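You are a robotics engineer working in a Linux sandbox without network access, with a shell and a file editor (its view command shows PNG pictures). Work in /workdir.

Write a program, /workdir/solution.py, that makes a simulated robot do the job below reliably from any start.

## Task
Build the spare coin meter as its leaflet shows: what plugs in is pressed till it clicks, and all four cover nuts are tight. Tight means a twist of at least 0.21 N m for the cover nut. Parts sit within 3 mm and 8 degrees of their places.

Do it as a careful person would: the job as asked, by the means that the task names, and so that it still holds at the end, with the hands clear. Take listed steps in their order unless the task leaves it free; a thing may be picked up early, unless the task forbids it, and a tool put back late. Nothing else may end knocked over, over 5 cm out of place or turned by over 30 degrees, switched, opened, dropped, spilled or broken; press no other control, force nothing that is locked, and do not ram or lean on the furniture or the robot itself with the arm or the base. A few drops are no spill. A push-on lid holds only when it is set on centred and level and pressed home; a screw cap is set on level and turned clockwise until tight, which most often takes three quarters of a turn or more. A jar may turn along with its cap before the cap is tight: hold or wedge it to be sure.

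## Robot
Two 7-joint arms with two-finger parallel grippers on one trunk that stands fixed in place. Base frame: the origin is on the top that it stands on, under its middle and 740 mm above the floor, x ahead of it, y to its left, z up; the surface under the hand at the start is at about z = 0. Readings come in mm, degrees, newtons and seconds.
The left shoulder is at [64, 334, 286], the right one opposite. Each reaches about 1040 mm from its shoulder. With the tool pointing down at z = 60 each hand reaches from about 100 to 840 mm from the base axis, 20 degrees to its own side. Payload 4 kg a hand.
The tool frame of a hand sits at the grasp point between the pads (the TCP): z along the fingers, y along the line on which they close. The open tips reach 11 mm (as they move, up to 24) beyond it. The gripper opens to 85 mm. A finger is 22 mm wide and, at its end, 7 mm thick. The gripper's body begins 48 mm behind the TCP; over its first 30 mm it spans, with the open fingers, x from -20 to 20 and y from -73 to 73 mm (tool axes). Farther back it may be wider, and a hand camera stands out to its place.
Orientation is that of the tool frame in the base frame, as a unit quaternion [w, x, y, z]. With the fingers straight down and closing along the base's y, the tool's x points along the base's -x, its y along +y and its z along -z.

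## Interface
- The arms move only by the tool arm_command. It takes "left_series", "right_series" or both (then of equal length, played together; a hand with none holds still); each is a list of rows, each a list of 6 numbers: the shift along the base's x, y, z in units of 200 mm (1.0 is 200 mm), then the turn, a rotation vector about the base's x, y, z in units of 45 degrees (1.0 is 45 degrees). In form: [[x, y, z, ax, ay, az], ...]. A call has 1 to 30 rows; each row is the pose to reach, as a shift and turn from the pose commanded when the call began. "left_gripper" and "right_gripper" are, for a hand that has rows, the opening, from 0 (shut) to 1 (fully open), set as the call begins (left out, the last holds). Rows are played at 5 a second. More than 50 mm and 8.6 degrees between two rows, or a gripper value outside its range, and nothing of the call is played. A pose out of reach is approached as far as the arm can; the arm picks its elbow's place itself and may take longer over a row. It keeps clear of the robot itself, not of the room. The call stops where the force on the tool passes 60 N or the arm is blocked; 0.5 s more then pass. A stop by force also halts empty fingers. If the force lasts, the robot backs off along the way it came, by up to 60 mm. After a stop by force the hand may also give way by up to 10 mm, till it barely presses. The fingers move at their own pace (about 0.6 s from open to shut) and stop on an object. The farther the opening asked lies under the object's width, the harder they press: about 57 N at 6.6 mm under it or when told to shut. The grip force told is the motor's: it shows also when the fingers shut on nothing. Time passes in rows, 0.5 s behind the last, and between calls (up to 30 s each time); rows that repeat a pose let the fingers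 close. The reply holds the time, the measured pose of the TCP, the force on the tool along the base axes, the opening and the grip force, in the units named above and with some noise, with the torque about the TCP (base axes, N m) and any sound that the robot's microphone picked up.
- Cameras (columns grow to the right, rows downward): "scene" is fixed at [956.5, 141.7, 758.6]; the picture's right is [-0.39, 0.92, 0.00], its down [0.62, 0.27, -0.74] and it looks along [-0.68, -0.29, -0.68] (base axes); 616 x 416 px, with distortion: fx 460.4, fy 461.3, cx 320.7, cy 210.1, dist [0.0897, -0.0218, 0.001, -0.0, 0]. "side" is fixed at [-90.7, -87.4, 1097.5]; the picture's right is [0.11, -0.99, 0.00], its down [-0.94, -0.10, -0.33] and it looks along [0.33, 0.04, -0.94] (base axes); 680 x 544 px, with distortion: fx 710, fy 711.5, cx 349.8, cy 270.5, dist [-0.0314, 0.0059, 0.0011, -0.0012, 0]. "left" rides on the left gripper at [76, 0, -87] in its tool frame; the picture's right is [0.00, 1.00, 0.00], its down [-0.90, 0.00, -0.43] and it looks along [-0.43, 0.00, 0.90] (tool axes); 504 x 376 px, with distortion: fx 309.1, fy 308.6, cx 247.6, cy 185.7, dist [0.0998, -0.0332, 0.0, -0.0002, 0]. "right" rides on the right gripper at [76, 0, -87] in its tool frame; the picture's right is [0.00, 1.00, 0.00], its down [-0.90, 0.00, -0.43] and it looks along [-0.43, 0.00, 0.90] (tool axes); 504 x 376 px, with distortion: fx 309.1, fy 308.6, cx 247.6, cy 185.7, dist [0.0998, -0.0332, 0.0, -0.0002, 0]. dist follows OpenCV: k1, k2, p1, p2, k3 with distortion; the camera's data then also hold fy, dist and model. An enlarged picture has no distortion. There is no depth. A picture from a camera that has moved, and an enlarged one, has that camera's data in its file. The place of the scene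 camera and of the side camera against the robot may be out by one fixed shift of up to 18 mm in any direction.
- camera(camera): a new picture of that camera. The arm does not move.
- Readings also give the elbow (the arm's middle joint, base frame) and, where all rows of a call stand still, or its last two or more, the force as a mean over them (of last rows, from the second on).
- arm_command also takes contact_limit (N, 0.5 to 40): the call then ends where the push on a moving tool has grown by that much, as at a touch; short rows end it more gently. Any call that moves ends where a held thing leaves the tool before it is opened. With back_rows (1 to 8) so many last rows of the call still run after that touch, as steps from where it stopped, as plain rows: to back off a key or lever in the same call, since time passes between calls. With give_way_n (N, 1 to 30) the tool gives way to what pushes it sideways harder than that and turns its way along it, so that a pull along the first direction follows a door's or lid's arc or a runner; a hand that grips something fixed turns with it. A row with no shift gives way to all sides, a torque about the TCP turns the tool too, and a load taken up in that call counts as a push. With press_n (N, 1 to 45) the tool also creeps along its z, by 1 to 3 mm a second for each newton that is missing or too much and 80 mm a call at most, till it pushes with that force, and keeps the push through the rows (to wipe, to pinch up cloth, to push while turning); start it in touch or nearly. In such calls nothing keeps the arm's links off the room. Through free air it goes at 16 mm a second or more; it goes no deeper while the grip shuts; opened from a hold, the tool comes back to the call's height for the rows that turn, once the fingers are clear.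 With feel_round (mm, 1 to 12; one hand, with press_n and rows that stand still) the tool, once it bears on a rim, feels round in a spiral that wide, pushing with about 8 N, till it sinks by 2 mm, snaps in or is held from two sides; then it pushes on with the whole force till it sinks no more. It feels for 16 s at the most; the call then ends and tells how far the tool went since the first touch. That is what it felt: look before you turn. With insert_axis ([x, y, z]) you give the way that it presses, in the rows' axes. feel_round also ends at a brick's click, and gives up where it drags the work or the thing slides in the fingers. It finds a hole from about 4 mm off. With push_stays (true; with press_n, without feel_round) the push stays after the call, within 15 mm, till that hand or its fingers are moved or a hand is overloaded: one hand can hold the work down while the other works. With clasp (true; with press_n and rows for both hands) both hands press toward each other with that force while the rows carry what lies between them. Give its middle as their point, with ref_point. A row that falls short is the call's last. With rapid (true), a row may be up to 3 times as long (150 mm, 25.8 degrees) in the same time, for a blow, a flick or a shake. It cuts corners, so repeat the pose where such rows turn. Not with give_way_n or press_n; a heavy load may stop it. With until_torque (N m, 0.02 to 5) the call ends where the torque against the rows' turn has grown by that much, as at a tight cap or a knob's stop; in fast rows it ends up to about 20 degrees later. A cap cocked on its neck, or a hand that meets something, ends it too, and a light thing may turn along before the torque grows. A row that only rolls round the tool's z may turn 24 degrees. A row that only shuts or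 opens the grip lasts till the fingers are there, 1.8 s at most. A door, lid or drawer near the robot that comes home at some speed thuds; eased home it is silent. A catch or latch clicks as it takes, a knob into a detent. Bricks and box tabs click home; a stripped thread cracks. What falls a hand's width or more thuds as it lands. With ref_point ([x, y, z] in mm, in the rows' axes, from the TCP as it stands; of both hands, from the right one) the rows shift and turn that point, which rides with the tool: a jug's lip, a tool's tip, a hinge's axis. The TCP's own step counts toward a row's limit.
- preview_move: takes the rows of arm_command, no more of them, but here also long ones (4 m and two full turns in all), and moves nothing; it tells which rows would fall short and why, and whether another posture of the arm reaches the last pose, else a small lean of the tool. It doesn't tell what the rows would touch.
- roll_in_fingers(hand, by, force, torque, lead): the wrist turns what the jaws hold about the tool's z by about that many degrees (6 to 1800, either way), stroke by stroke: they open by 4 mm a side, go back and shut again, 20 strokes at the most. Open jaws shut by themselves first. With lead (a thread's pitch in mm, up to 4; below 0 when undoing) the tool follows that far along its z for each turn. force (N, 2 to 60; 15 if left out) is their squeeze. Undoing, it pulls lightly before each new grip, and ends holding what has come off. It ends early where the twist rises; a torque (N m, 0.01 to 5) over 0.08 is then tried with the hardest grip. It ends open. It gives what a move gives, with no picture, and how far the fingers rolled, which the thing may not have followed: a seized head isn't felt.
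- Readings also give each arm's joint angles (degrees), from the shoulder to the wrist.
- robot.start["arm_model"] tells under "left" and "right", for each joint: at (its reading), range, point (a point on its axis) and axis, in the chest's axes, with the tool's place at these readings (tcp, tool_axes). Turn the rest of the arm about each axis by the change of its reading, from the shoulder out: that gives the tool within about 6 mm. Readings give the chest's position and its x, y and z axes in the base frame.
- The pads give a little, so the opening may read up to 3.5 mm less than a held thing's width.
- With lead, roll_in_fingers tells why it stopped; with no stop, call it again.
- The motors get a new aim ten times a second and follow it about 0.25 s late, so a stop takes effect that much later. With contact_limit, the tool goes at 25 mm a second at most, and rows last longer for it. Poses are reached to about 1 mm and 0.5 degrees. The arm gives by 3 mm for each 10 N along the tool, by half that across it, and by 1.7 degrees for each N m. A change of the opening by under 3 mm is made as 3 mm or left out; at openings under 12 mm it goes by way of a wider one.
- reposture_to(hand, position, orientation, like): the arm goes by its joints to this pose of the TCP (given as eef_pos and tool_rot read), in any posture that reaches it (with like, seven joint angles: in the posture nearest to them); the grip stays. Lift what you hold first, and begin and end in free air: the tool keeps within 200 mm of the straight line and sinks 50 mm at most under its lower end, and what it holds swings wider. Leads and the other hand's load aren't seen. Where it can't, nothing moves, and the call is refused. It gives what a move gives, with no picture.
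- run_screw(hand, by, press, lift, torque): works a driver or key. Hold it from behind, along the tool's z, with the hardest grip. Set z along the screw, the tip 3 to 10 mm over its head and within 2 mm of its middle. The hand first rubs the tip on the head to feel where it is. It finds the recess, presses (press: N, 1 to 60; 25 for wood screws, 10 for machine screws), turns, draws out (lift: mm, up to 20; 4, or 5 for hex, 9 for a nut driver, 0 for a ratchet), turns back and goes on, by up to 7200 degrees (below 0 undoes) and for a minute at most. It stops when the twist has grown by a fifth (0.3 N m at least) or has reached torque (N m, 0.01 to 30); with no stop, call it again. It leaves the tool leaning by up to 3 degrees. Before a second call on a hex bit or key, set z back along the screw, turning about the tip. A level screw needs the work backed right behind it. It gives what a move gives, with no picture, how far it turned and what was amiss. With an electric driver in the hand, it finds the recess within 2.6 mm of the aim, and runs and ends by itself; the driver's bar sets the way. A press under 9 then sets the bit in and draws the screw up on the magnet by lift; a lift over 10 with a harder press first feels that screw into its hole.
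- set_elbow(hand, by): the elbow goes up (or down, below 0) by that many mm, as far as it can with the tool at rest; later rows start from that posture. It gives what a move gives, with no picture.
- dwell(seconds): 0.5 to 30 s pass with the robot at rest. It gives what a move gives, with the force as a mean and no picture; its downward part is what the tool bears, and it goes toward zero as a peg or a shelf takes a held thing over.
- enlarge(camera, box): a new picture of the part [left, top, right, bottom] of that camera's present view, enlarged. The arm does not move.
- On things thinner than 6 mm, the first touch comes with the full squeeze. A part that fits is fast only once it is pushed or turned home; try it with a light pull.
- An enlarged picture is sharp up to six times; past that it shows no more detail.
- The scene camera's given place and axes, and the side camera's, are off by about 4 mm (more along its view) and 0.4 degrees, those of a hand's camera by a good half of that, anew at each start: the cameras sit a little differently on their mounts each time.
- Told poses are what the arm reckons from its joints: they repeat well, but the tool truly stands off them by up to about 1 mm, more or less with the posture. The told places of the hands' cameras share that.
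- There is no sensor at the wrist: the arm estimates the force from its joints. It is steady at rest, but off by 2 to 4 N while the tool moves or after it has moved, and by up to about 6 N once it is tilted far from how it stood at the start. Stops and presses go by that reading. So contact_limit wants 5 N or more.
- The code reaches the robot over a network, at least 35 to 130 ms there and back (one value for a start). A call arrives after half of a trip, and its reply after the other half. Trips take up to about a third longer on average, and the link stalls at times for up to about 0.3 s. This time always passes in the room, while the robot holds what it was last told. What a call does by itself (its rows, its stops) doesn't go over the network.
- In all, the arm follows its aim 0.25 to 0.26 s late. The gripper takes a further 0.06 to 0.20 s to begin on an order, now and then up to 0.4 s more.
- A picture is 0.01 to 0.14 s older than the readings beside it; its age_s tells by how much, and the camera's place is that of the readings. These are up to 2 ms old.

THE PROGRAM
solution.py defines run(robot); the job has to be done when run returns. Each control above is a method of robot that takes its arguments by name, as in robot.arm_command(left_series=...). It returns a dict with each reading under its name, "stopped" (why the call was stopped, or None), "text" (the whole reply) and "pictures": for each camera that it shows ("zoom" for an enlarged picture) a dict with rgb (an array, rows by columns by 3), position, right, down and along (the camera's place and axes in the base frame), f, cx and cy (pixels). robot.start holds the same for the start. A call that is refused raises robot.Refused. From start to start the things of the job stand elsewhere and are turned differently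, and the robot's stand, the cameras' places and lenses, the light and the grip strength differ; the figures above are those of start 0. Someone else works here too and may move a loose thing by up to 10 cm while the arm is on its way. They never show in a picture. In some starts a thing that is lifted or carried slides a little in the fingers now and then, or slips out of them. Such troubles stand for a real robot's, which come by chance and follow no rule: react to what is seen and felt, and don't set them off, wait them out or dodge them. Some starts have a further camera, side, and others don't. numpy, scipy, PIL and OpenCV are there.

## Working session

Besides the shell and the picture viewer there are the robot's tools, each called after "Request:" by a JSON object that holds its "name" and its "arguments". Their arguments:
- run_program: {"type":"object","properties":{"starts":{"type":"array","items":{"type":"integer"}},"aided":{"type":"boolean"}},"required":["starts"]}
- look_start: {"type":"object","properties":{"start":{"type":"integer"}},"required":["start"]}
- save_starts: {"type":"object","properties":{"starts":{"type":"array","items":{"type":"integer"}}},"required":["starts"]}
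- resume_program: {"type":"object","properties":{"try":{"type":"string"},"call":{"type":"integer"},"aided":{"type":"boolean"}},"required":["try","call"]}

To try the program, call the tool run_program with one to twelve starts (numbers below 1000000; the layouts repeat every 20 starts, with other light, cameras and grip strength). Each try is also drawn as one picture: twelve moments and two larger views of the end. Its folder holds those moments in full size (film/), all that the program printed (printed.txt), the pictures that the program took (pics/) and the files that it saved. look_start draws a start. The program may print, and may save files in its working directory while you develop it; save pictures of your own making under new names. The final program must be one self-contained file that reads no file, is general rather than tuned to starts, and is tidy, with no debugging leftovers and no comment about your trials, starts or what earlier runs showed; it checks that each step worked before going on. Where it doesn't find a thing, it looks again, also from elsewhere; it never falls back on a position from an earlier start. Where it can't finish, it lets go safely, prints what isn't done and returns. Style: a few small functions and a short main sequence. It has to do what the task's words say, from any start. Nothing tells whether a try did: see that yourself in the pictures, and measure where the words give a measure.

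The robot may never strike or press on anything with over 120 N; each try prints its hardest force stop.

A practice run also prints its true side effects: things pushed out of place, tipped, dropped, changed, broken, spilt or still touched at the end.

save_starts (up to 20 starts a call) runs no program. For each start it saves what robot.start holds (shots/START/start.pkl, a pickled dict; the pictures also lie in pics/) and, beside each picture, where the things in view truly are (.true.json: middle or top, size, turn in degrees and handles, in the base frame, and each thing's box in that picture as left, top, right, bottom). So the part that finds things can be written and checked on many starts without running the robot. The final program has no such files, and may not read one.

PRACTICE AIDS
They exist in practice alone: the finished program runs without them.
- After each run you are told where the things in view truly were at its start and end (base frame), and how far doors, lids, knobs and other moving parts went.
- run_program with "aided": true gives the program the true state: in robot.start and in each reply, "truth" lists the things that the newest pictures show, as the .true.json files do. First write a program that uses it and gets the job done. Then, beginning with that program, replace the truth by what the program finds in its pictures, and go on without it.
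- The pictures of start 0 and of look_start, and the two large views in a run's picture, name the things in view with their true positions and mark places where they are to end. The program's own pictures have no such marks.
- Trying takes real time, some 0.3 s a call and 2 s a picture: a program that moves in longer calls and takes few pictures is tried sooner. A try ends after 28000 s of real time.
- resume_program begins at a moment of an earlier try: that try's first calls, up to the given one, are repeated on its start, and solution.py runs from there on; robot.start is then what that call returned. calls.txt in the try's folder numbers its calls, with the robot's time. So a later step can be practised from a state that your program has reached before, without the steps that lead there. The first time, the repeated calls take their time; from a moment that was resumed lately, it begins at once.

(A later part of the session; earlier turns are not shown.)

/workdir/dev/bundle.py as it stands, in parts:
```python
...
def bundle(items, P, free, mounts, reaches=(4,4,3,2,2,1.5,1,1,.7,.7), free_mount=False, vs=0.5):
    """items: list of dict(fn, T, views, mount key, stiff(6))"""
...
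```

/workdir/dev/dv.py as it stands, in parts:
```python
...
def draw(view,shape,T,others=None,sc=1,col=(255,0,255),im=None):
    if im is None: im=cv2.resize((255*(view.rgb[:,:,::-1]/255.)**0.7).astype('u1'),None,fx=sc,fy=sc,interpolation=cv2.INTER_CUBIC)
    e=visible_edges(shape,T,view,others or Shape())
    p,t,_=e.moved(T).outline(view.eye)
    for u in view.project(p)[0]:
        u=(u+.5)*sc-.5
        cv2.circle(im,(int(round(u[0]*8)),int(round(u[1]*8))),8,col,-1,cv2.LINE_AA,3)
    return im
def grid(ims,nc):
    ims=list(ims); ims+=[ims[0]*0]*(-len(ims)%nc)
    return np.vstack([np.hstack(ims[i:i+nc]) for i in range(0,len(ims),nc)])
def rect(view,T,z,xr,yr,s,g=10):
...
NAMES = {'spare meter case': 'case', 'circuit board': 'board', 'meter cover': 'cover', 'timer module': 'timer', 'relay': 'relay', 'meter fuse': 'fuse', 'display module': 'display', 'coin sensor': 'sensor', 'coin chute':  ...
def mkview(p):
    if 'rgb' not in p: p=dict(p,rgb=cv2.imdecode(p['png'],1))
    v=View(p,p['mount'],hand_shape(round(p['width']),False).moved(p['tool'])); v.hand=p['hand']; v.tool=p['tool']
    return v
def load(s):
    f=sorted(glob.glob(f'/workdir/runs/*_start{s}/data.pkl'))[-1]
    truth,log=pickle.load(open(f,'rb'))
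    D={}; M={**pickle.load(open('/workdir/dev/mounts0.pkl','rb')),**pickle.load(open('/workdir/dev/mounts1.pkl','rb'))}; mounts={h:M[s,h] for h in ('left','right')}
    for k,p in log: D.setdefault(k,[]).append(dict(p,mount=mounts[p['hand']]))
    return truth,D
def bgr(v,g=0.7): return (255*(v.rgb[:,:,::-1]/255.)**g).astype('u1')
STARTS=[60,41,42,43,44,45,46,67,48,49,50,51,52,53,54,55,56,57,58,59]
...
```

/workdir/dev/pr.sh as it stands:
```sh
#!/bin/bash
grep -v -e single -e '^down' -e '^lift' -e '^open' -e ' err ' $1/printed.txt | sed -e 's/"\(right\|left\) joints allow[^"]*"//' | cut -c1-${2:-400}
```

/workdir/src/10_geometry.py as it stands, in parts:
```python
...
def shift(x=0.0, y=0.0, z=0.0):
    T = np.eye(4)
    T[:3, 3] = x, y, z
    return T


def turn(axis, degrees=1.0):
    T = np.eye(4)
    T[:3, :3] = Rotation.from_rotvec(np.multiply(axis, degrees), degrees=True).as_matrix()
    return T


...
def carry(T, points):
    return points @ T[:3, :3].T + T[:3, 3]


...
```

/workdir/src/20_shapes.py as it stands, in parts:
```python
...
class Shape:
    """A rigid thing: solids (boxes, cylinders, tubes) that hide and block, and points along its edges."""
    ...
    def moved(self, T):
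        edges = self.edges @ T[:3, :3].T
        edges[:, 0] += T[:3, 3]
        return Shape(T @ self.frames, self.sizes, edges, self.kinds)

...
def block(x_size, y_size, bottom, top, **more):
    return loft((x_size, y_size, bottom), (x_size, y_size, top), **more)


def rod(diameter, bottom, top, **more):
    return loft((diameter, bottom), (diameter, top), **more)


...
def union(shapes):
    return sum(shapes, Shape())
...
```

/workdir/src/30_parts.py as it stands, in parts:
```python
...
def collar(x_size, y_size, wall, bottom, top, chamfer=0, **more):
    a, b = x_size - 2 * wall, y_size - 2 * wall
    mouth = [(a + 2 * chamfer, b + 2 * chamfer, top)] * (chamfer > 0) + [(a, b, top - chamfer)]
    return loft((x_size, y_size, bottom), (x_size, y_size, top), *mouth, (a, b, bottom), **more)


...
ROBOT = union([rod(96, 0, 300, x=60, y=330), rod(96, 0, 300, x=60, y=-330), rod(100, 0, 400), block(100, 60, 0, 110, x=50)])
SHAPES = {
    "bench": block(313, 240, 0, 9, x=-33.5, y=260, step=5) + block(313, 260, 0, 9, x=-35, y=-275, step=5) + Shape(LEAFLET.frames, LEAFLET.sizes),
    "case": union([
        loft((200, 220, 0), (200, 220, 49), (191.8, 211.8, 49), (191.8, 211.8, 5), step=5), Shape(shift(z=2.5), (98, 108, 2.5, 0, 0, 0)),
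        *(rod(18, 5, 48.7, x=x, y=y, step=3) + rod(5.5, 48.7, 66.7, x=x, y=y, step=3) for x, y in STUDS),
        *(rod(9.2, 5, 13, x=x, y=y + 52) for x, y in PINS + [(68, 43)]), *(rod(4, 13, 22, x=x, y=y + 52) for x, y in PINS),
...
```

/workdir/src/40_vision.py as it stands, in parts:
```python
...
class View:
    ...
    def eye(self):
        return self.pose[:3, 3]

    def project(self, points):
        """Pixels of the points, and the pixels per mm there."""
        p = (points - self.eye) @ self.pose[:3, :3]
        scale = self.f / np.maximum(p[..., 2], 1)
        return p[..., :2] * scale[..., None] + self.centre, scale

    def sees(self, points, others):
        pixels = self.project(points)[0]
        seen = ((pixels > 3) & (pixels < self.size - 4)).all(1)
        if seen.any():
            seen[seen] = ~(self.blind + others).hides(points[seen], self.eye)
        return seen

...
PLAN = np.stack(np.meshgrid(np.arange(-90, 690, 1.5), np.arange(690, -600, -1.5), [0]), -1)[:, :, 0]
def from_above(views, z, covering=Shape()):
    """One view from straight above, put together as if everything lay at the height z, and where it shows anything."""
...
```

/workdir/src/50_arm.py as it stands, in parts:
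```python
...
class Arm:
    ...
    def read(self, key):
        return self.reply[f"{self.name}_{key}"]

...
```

View /workdir/dev/m.png

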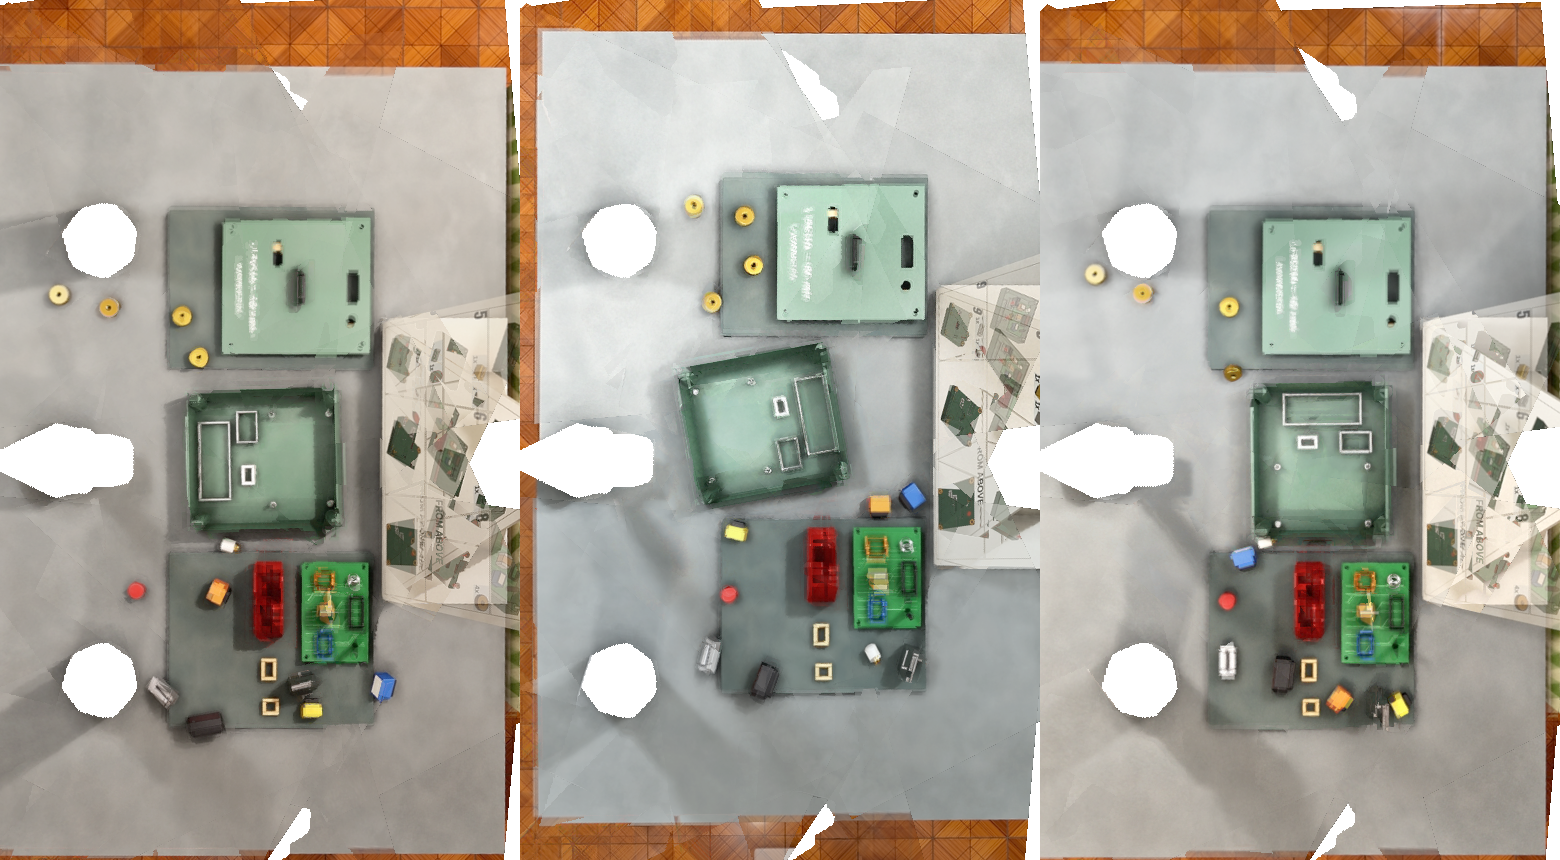

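```bash
cd /workdir && cat > dev/k12.py <<'E'
exec(open('/workdir/dev/dv.py').read())
s=45
t,D=load(s); tr={NAMES[x['name']]:x for x in t}
B=shift(tr['cover']['centre'][0],tr['cover']['centre'][1]-260)
V=[mkview(p) for p in D['tile']]
P=carry(B,np.array([-30,-350,15.]))
W=sorted([v for v in V if v.sees(P[None],Shape())[0]],key=lambda v:np.abs(v.project(P)[0]-v.size/2).max())[:4]
print([v.eye-P for v in W])
cv2.imwrite('/workdir/dev/m.png',grid([rect(v,B,17,(-90,30),(-410,-290),5) for v in W],2))
E
python3 dev/k12.py
```

```text
[array([ -62.87, -148.56,  411.19]), array([ 76.81, 149.51, 410.54]), array([105.25, -68.23, 410.95]), array([-290.01,  217.16,  411.21])]
```

View /workdir/dev/m.png

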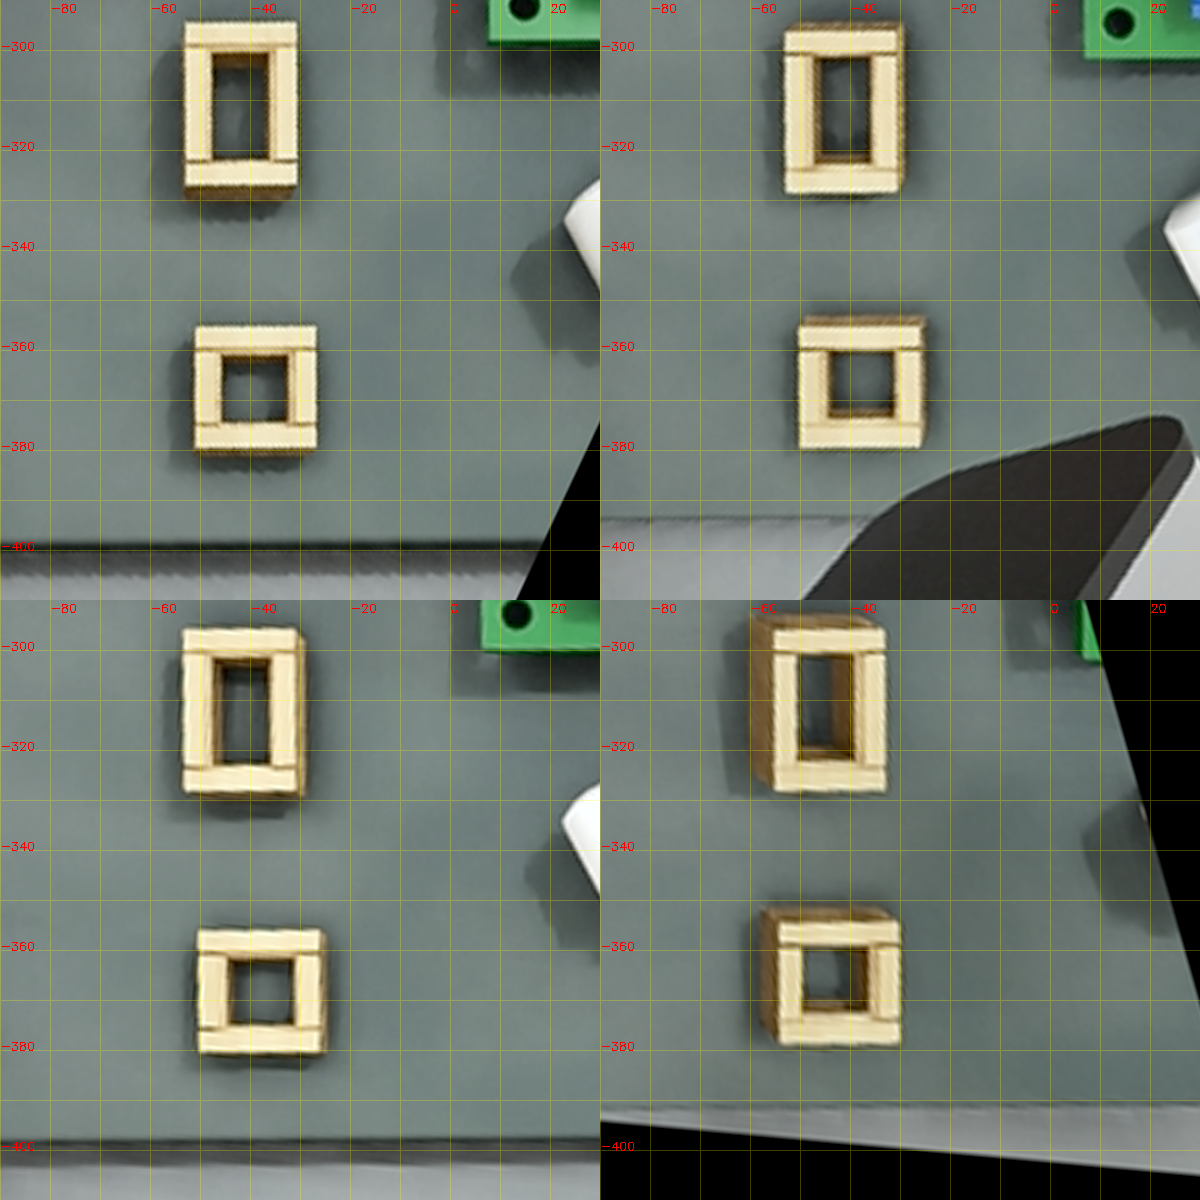

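```bash
cd /workdir && cat > dev/k13.py <<'E'
exec(open('/workdir/dev/dv.py').read())
for s in STARTS:
    t,D=load(s); tr={NAMES[x['name']]:x for x in t}
    print(s,s%20,[ (k,tr[k]['centre'][:2],tr[k]['yaw']) for k in ('cover','board','token box','case')])
ims=[]
for s in (41,49,53,55,56,57):
    t,D=load(s); V=[mkview(p) for p in D['survey']]
    P,c=from_above(V,9,ROBOT)
    ims.append(bgr(P)[60:800,100:])
cv2.imwrite('/workdir/dev/m.png',grid(ims,3))
E
python3 dev/k13.py
```

```text
60 0 [('cover', [353.0, 260.0], -90.0), ('board', [411.0, -228.0], -90.0), ('token box', [312.0, -208.0], -90.0), ('case', [308.0, 1.0], -89.0)]
41 1 [('cover', [353.0, 360.0], -90.0), ('board', [399.0, -126.0], -90.0), ('token box', [300.0, -106.0], -90.0), ('case', [315.0, 107.0], -92.0)]
42 2 [('cover', [403.0, 310.0], -90.0), ('board', [461.0, -178.0], -90.0), ('token box', [362.0, -158.0], -90.0), ('case', [335.0, 50.0], -90.0)]
43 3 [('cover', [403.0, 410.0], -90.0), ('board', [461.0, -78.0], -90.0), ('token box', [362.0, -58.0], -90.0), ('case', [382.0, 146.0], -93.0)]
44 4 [('cover', [403.0, 210.0], -90.0), ('board', [461.0, -278.0], -90.0), ('token box', [362.0, -258.0], -90.0), ('case', [324.0, -66.0], 87.0)]
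45 5 [('cover', [403.0, 310.0], -90.0), ('board', [461.0, -178.0], -90.0), ('token box', [362.0, -158.0], -90.0), ('case', [277.0, 53.0], 100.0)]
46 6 [('cover', [401.0, 419.0], -89.0), ('board', [461.0, -78.0], -90.0), ('token box', [362.0, -58.0], -90.0), ('case', [334.0, 162.0], -90.0)]
67 7 [('cover', [403.0, 210.0], -90.0), ('board', [452.0, -204.0], 89.0), ('token box', [362.0, -258.0], -90.0), ('case', [256.0, -42.0], -85.0)]
48 8 [('cover', [403.0, 410.0], -90.0), ('board', [461.0, -78.0], -90.0), ('token box', [362.0, -58.0], -90.0), ('case', [320.0, 134.0], -87.0)]
49 9 [('cover', [403.0, 210.0], -90.0), ('board', [461.0, -278.0], -90.0), ('token box', [362.0, -258.0], -90.0), ('case', [346.0, -52.0], 100.0)]
50 10 [('cover', [403.0, 410.0], -90.0), ('board', [461.0, -78.0], -90.0), ('token box', [362.0, -58.0], -90.0), ('case', [335.0, 150.0], -90.0)]
51 11 [('cover', [392.0, 269.0], -87.0), ('board', [461.0, -228.0], -90.0), ('token box', [370.0, -210.0], 86.0), ('case', [342.0, 11.0], -84.0)]
52 12 [('cover', [353.0, 260.0], -90.0), ('board', [411.0, -228.0], -90.0), ('token box', [312.0, -208.0], -90.0), ('case', [332.0, 0.0], -179.0)]
53 13 [('cover', [353.0, 260.0], -90.0), ('board', [404.0, -202.0], 96.0), ('token box', [312.0, -208.0], -90.0), ('case', [266.0, -4.0], -92.0)]
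54 14 [('cover', [403.0, 310.0], -90.0), ('board', [461.0, -178.0], -90.0), ('token box', [362.0, -158.0], -90.0), ('case', [327.0, 62.0], -94.0)]
55 15 [('cover', [403.0, 210.0], -90.0), ('board', [461.0, -278.0], -90.0), ('token box', [320.0, -301.0], -174.0), ('case', [317.0, -54.0], -95.0)]
56 16 [('cover', [403.0, 210.0], -90.0), ('board', [461.0, -278.0], -90.0), ('token box', [362.0, -258.0], -90.0), ('case', [324.0, -44.0], -94.0)]
57 17 [('cover', [403.0, 210.0], -90.0), ('board', [461.0, -278.0], -90.0), ('token box', [362.0, -258.0], -90.0), ('case', [302.0, -54.0], -99.0)]
58 18 [('cover', [403.0, 310.0], -90.0), ('board', [461.0, -178.0], -90.0), ('token box', [299.0, -180.0], -79.0), ('case', [313.0, 62.0], -87.0)]
59 19 [('cover', [384.0, 408.0], -89.0), ('board', [461.0, -78.0], -90.0), ('token box', [362.0, -58.0], -90.0), ('case', [366.0, 143.0], -84.0)]
```

View /workdir/dev/m.png

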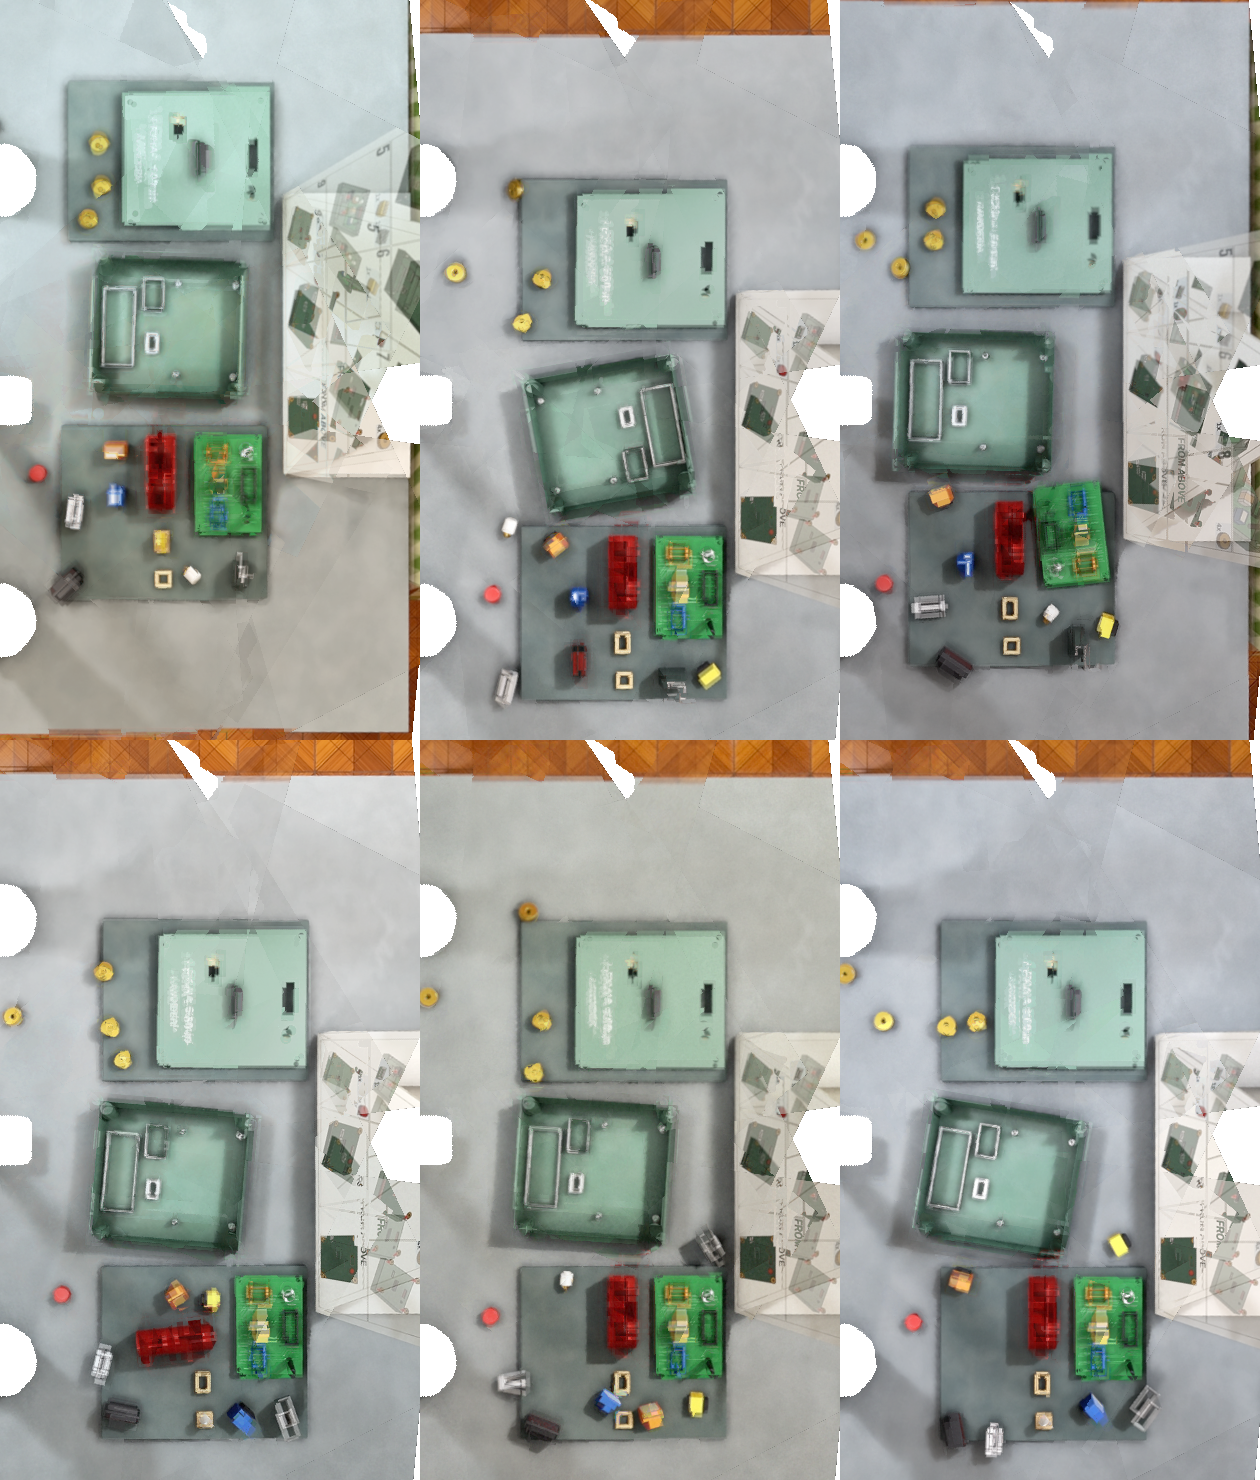

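```bash
cd /workdir; ls runs/015_start23 runs/015_start23/film; ls runs/015_start23/pics | tail -30 | tr '\n' ' '
```

```text
runs/015_start23:
calls.txt
film
film.png
pics
printed.txt
solution.py

runs/015_start23/film:
00_0s.png
01_19s.png
02_32s.png
03_52s.png
04_62s.png
05_81s.png
06_92s.png
07_113s.png
08_126s.png
09_212s.png
10_345s.png
11_385s.png
166_left.json 166_left.png 
```

```bash
cd /workdir && python3 -c "
import cv2
a=cv2.imread('runs/015_start23/film/11_385s.png'); print(a.shape)
cv2.imwrite('dev/m.png',cv2.resize(a,None,fx=2,fy=2,interpolation=cv2.INTER_CUBIC))"; ls runs/015_start23/pics | wc -l
```

```text
(400, 640, 3)
2
```

View /workdir/dev/m.png

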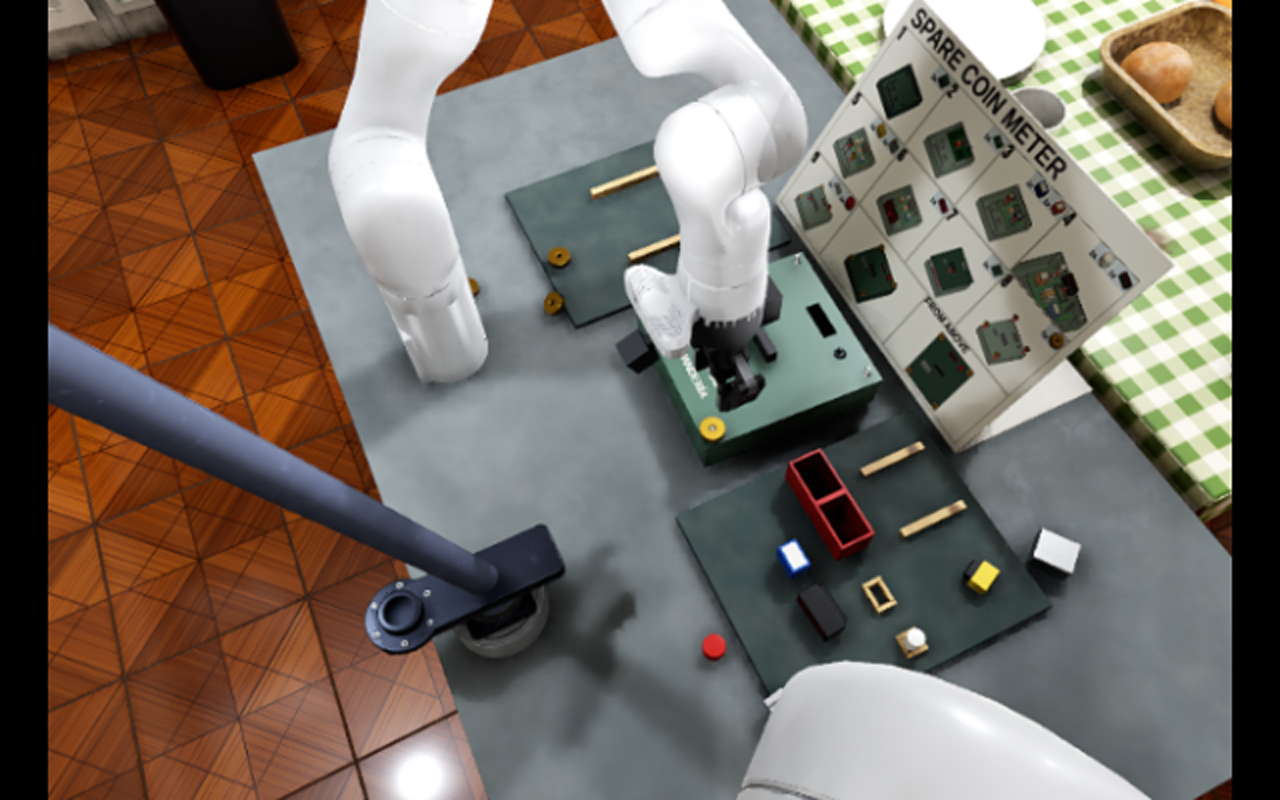

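```bash
cd /workdir
python3 - <<'E'
import pickle
d=pickle.load(open('shots/0/start.pkl','rb'))
m=d['arm_model']['left']
print(m.keys())
for k,v in m.items():
    if isinstance(v,list) and isinstance(v[0],dict):
        for j in v: print(j)
    else: print(k,v)
E
sed -n 1,60p dev/bundle.py; bash dev/pr.sh runs/015_start23 260 | tail -32
```

```text
dict_keys(['at', 'range', 'point', 'axis', 'slides', 'tcp', 'tool_axes'])
at [45.17, 24.35, -3.48, 84.89, 1.57, 70.81, 130.99]
range [[-175.0, 175.0], [-126.0, 126.0], [-175.0, 175.0], [2.0, 145.0], [-175.0, 175.0], [-117.0, 117.0], [-175.0, 175.0]]
point [[60.0, 330.0, -128.3], [63.8, 333.8, 0.0], [129.5, 276.8, 191.7], [185.9, 211.0, 383.5], [310.7, 58.6, 315.1], [376.4, -16.9, 280.3], [376.4, -16.9, 112.9]]
axis [[0.0, 0.0, -1.0], [0.7092, 0.705, 0.0], [0.2907, -0.2924, 0.911], [0.7469, 0.6645, -0.025], [0.6216, -0.711, -0.3288], [0.7531, 0.658, 0.0009], [0.0006, 0.0007, -1.0]]
slides [False, False, False, False, False, False, False]
tcp [376.5, -16.8, -29.2]
tool_axes [[-1.0, -0.0027, -0.0006], [-0.0027, 1.0, 0.0007], [0.0006, 0.0007, -1.0]]
exec(open('/workdir/dev/dv.py').read())
from types import SimpleNamespace as NS
import functools
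loft=functools.lru_cache(5000)(loft)
def bundle(items, P, free, mounts, reaches=(4,4,3,2,2,1.5,1,1,.7,.7), free_mount=False, vs=0.5):
    """items: list of dict(fn, T, views, mount key, stiff(6))"""
    P=dict(P); free=list(free); P0=dict(P)
    mk=sorted(mounts)
    nv=sum(len(it['views']) for it in items)
    n=len(free)+6*len(items)+6*len(mk)+3*nv
    prior=np.zeros(n); prior[:len(free)]=0.02
    o=len(free)
    for it in items: prior[o:o+6]=it.get('stiff',0); o+=6
    for k in mk: prior[o:o+6]=[30]*3+[.3]*3 if free_mount else 1e7; o+=6
    prior[o:]=10/vs**2
    x=np.zeros(n)
    for reach in reaches:
        cache={}
        H=np.diag(prior+0.05); g=-prior*x; vi=0; stats=[]
        for ii,it in enumerate(items):
            fn=it['fn']
            if fn not in cache:
                s0=fn(NS(**P)); ds=[]
                for k in free:
                    for eps in (1e-3,-1e-3):
                        s1=fn(NS(**{**P,k:P[k]+eps}))
                        if len(s1.edges)==len(s0.edges): ds.append((s1.edges[:,0]-s0.edges[:,0])/eps); break
                    else: ds.append(s0.edges[:,0]*0)
                cache[fn]=s0,np.array(ds).reshape(len(free),len(s0.edges),3)
            s0,ds=cache[fn]; T=it['T']; ws=[]
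            for v in it['views']:
                ov=len(free)+6*len(items)+6*len(mk)+3*vi; vi+=1
                v.pose=shift(*x[ov:ov+3])@v.told@mounts[it['m']]
                pl=s0.moved(T); p,t,keep=pl.outline(v.eye)
                ok=v.sees(p,pl+it.get('others',Shape()))&(angle(t,p-v.eye)%165>15); keep[keep]=ok
                if not keep.any(): continue
                e=Shape(edges=s0.edges[keep],kinds=s0.kinds[keep])
                J,off,w=edge_equations(e,T,v,reach); ws.append(w)
                A=np.zeros((len(w),n))
                A[:,:len(free)]=np.einsum('knj,nj->nk',ds[:,keep],J[:,3:]@T[:3,:3])
                A[:,len(free)+6*ii:len(free)+6*ii+6]=J
                om=len(free)+6*len(items)+6*mk.index(it['m'])
                ae=J[:,:3]+np.cross(T[:3,3]-v.eye,J[:,3:])*np.pi/180
                A[:,om:om+6]=np.hstack([-ae@v.pose[:3,:3],-J[:,3:]@v.pose[:3,:3]])
                A[:,ov:ov+3]=-J[:,3:]
                H+=(A.T*w)@A; g+=A.T@(w*off)
            it['score']=np.concatenate(ws).mean(); it['shape']=s0
        d=np.linalg.solve(H,g); x+=d
        for i,k in enumerate(free): P[k]+=d[i]
        o=len(free)
        for it in items: it['T']=nudge(it['T'],d[o:o+6]); o+=6
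        for k in mk: mounts[k]=mounts[k]@nudge(np.eye(4),d[o:o+6]); o+=6
    sd=np.sqrt(np.diag(np.linalg.inv(H)))*0.3
    print(', '.join(f'{k}={P[k]:.2f}'+('?' if sd[i]>0.15 else '') for i,k in enumerate(free)))
    for it in items: print(it['fn'].__name__,it['T'][:3,3],rotation_vector(it['T']),round(it['score'],2))
    if free_mount:
        for k in mk: print(k,mounts[k][:3,3],rotation_vector(mounts[k]))
    print('view shifts rms',x[o:].reshape(-1,3).std(0))
    return P
O={s:pickle.load(open(f'/workdir/runs/009_start{s}/geo.pkl','rb')) for s in (2,3)}
[{'name': 'cover nut', 'centre': [110.0, 402.0, 7.0], 'size': [28.0, 27.0, 14.0], 'yaw': 14.0, 'tilt': 0, 'foot_top_z': [0.0, 14.0]}, {'name': 'cover nut', 'centre': [281.0, 63.0, 61.0], 'size': [28.0, 27.0, 14.0], 'yaw': 137.0, 'tilt': 0, 'foot_top_z': [54.0,
start | 345.3 [281.3  62.8  81.1] F [-1.2, -1.9, 0.0] M [0.27, -0.23, 0.02] w 40.9 0.0 ['fingers rolled: 553.0', 'strokes: 6', 'stopped: the twist at the wrist rose to the torque asked for']
shut | 347.3 [281.3  62.9  81.1] F [-0.8, -1.9, -0.2] M [0.19, -0.38, 0.03] w 26.8 48.5 []
turn -117.3 | 348.9 [281.3  62.9  81.1] F [-0.6, 0.9, 3.7] M [0.05, 0.05, 0.5] w 26.8 49.0 []
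turn -120.2 | 350.4 [281.4  63.   81.1] F [-0.1, 1.6, 0.5] M [-0.23, 0.1, 0.17] w 26.8 48.5 []
turn -123.0 | 352.0 [281.4  63.   81.1] F [0.8, 0.1, 0.5] M [0.12, 0.15, 0.31] w 26.8 49.0 []
turn -126.3 | 353.6 [281.4  63.1  81. ] F [-1.6, 2.2, 3.0] M [-0.54, -0.28, 0.46] w 26.8 48.9 []
turn -129.1 | 355.2 [281.3  63.1  81. ] F [0.7, 1.7, 1.5] M [-0.46, 0.07, 0.4] w 27.2 49.2 []
turn -132.0 | 356.8 [281.5  63.2  81. ] F [1.1, 1.9, 2.3] M [-0.05, 0.28, 0.51] w 27.2 48.9 []
turn -135.0 | 358.4 [281.5  63.5  80.9] F [-2.2, 0.9, -0.8] M [-0.43, -0.47, 0.41] w 27.2 49.0 []
turn -138.2 | 359.9 [281.4  63.3  80.8] F [0.3, 2.6, 1.3] M [-0.63, 0.0, 0.3] w 27.5 48.8 []
turn -141.2 | 361.5 [281.5  63.4  80.7] F [1.1, 1.9, -0.2] M [-0.11, -0.12, 0.5] w 27.5 49.2 []
turn -144.5 | 363.1 [281.1  63.   80.7] F [-1.2, 0.4, 2.1] M [0.13, 0.1, 0.41] w 28.1 49.3 []
turn -147.4 | 364.7 [281.6  63.3  80.7] F [-1.5, -1.0, 2.0] M [-0.25, -0.15, 0.38] w 28.1 48.5 []
turn -150.6 | 366.3 [281.5  63.3  80.6] F [0.1, 1.6, 2.0] M [-0.02, 0.04, 0.38] w 28.1 49.1 []
turn -153.8 | 367.9 [281.9  63.4  80.6] F [0.8, 0.3, 0.7] M [-0.24, -0.13, 0.22] w 27.5 49.1 []
turn -156.7 | 369.4 [281.3  63.1  80.6] F [0.1, 2.1, 4.2] M [0.0, 0.09, 0.18] w 27.5 49.1 []
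turn -160.0 | 371.0 [281.3  63.2  80.6] F [-1.1, 1.2, 1.2] M [0.05, -0.11, 0.08] w 27.2 49.2 []
turn -163.0 | 372.6 [281.   63.   80.6] F [-0.7, -0.8, 0.0] M [0.06, -0.05, 0.17] w 26.8 48.7 []
turn -165.3 | 374.2 [281.2  63.1  80.7] F [-1.6, -0.3, -0.5] M [-0.26, -0.46, 0.25] w 26.8 48.9 []
turn -168.2 | 375.8 [281.6  63.2  80.6] F [-0.6, 2.6, 2.5] M [-0.69, -0.24, 0.32] w 26.8 48.6 []
turn -171.2 | 377.4 [281.5  63.1  80.6] F [0.2, 0.6, 1.3] M [-0.5, -0.39, 0.57] w 27.2 48.4 []
turn -174.2 | 378.9 [281.4  63.1  80.6] F [-2.2, 1.4, 4.7] M [-0.33, -0.28, 0.59] w 27.2 48.4 []
turn -177.4 | 380.5 [281.5  63.1  80.6] F [-0.8, -0.5, 1.5] M [0.11, -0.18, 0.62] w 27.5 49.0 []
turn 179.7 | 382.1 [281.8  63.1  80.5] F [0.3, -2.9, 1.7] M [0.28, -0.34, 0.55] w 27.5 48.4 []
[{'name': 'spare meter case', 'centre': [382.0, 145.0, 34.0], 'size': [200.0, 220.0, 67.0], 'yaw': -93.0, 'tilt': 0, 'foot_top_z': [0.0, 67.0]}, {'name': 'circuit board', 'centre': [435.0, 142.0, 40.0], 'size': [150.0, 100.0, 51.0], 'yaw': -93.0, 'tilt': 0, 'f
```

```bash
cd /workdir && cat > dev/k12.py <<'E'
exec(open('/workdir/dev/dv.py').read())
t,D=load(60)
V=[mkview(p) for p in D['survey']]
R2=union([rod(96,0,300,x=60,y=330,step=5),rod(96,0,300,x=60,y=-330,step=5),rod(100,0,110,step=5),block(100,60,0,110,x=50,step=5),rod(36,0,900,step=5)])
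cv2.imwrite('/workdir/dev/m.png',grid([draw(V[k],R2,np.eye(4),sc=1.3) for k in (5,6,12,13)],2))
E
python3 dev/k12.py
```

```text
(no output)
```

View /workdir/dev/m.png

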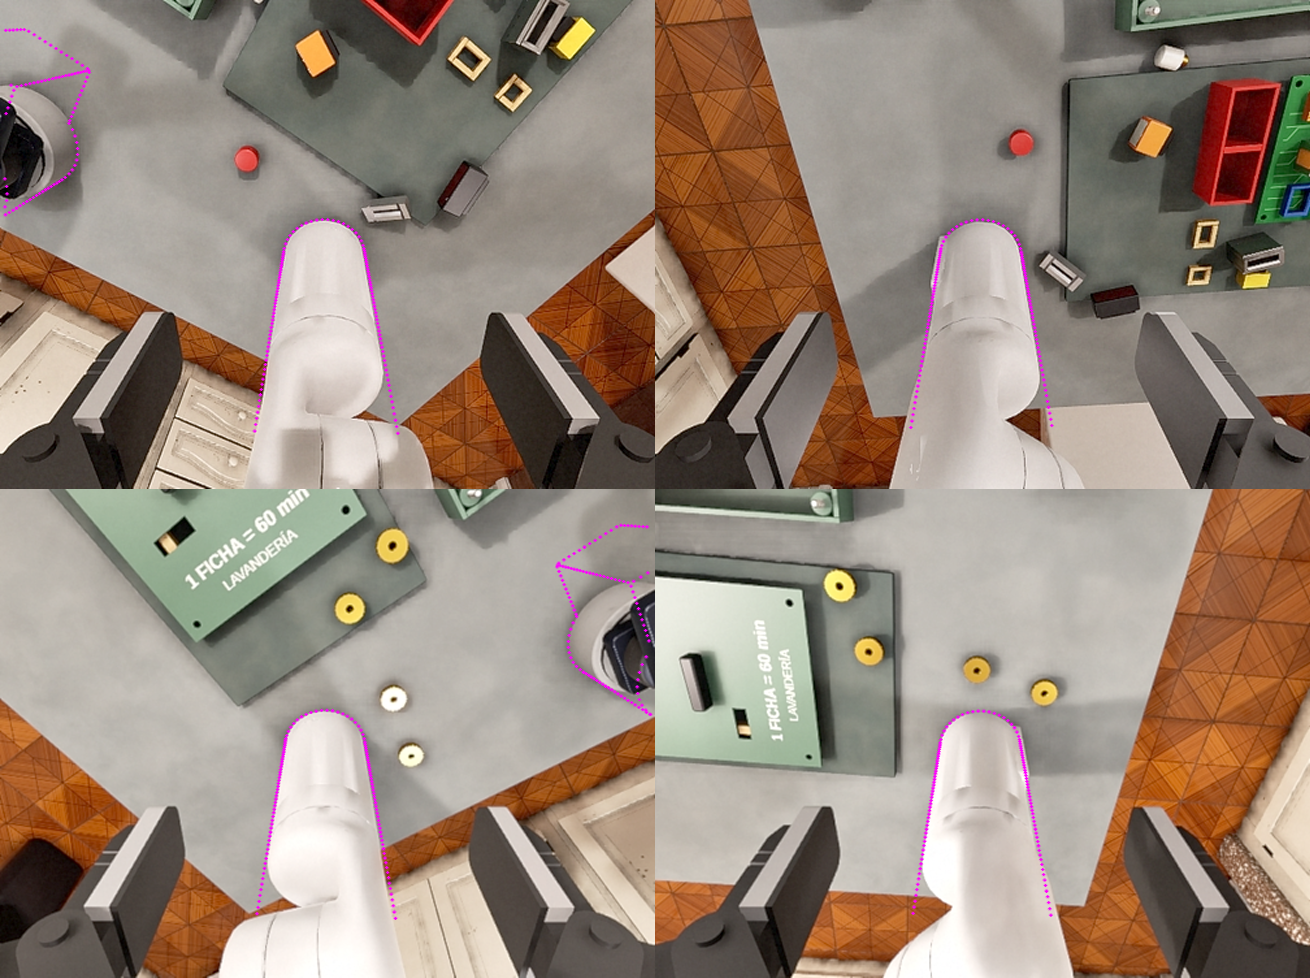

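```bash
cd /workdir && cat > dev/k14.py <<'E'
src=open('/workdir/dev/bundle.py').read().split("O={s:")[0]
exec(src)
def left(p): return block(p.a,p.b,0,9,step=5)
def right(p): return block(p.c,p.d,0,9,step=5)+collar(23,33,5,9,p.h,x=p.x1,y=p.y1)+collar(25,25,5,9,p.h,x=p.x2,y=p.y2)
def leaf(p): return block(p.lh,p.lw,-3,0,x=p.lh/2,step=5).moved(turn(Y,-p.la))
P=dict(a=313,b=240,c=313,d=260,h=17,x1=-1,y1=-41,x2=1,y2=-97,lh=300,lw=420,la=62)
items=[];mounts={};ref=[]
flat=np.array([1e5,1e5,0,0,0,0.])
for s in (60,42,43,44,45,48):
    t,D=load(s); tr={NAMES[x['name']]:x for x in t}
    B=shift(tr['cover']['centre'][0],tr['cover']['centre'][1]-260)
    V=[mkview(p) for p in D['survey']]
    big={**pickle.load(open('/workdir/dev/big0.pkl','rb')),**pickle.load(open('/workdir/dev/big1.pkl','rb'))}[s]
    others=union(SHAPES[k].moved(T) for k,T in big.items() if k!='bench')+ROBOT
    for h in ('left','right'):
        W=[v for v in V if v.hand==h]; mounts[s,h]=[p['mount'] for p in D['survey'] if p['hand']==h][0]
        for fn,T in (((left,shift(-39,260)) if h=='left' else (right,shift(-41,-271))),(leaf,shift(131,0))):
            items.append(dict(fn=fn,T=B@T,views=W,m=(s,h),others=others,stiff=flat)); ref.append(B)
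bundle(items,P,P,mounts,reaches=(8,6,4,4,3,2,2,1.5,1.5))
for it,B in zip(items,ref): print(it['fn'].__name__,it['T'][:3,3]-B[:3,3])
E
python3 dev/k14.py | grep -v '\] \['
```

```text
a=315.71, b=240.08, c=314.09, d=262.04, h=13.94, x1=0.13, y1=-42.43, x2=3.11, y2=-98.15, lh=300.00?, lw=422.14, la=59.96
view shifts rms [0.19 0.24 0.11]
left [-40.64 258.49  -1.69]
leaf [130.01  -1.93   4.31]
right [ -40.32 -270.81    0.76]
leaf [130.8    1.33   4.19]
left [-38.54 260.89  -3.66]
leaf [131.83   0.05   3.3 ]
right [ -42.29 -270.52    1.95]
leaf [128.39   1.98   3.19]
left [-39.39 259.98  -3.39]
leaf [132.11  -0.34   2.49]
right [ -40.05 -269.69    0.46]
leaf [129.95   3.03   3.42]
left [-39.93 260.26  -1.41]
leaf [130.17  -1.46   4.38]
right [ -39.01 -271.3    -1.18]
leaf [132.62   1.09   3.59]
left [-38.28 260.59  -3.15]
leaf [131.68  -0.64   3.89]
right [ -41.86 -269.21    2.12]
leaf [127.5    3.83   3.81]
left [-40.74 260.71  -0.81]
leaf [130.49   0.73   3.29]
right [ -40.85 -269.39   -0.06]
leaf [128.77   3.54   2.61]
```

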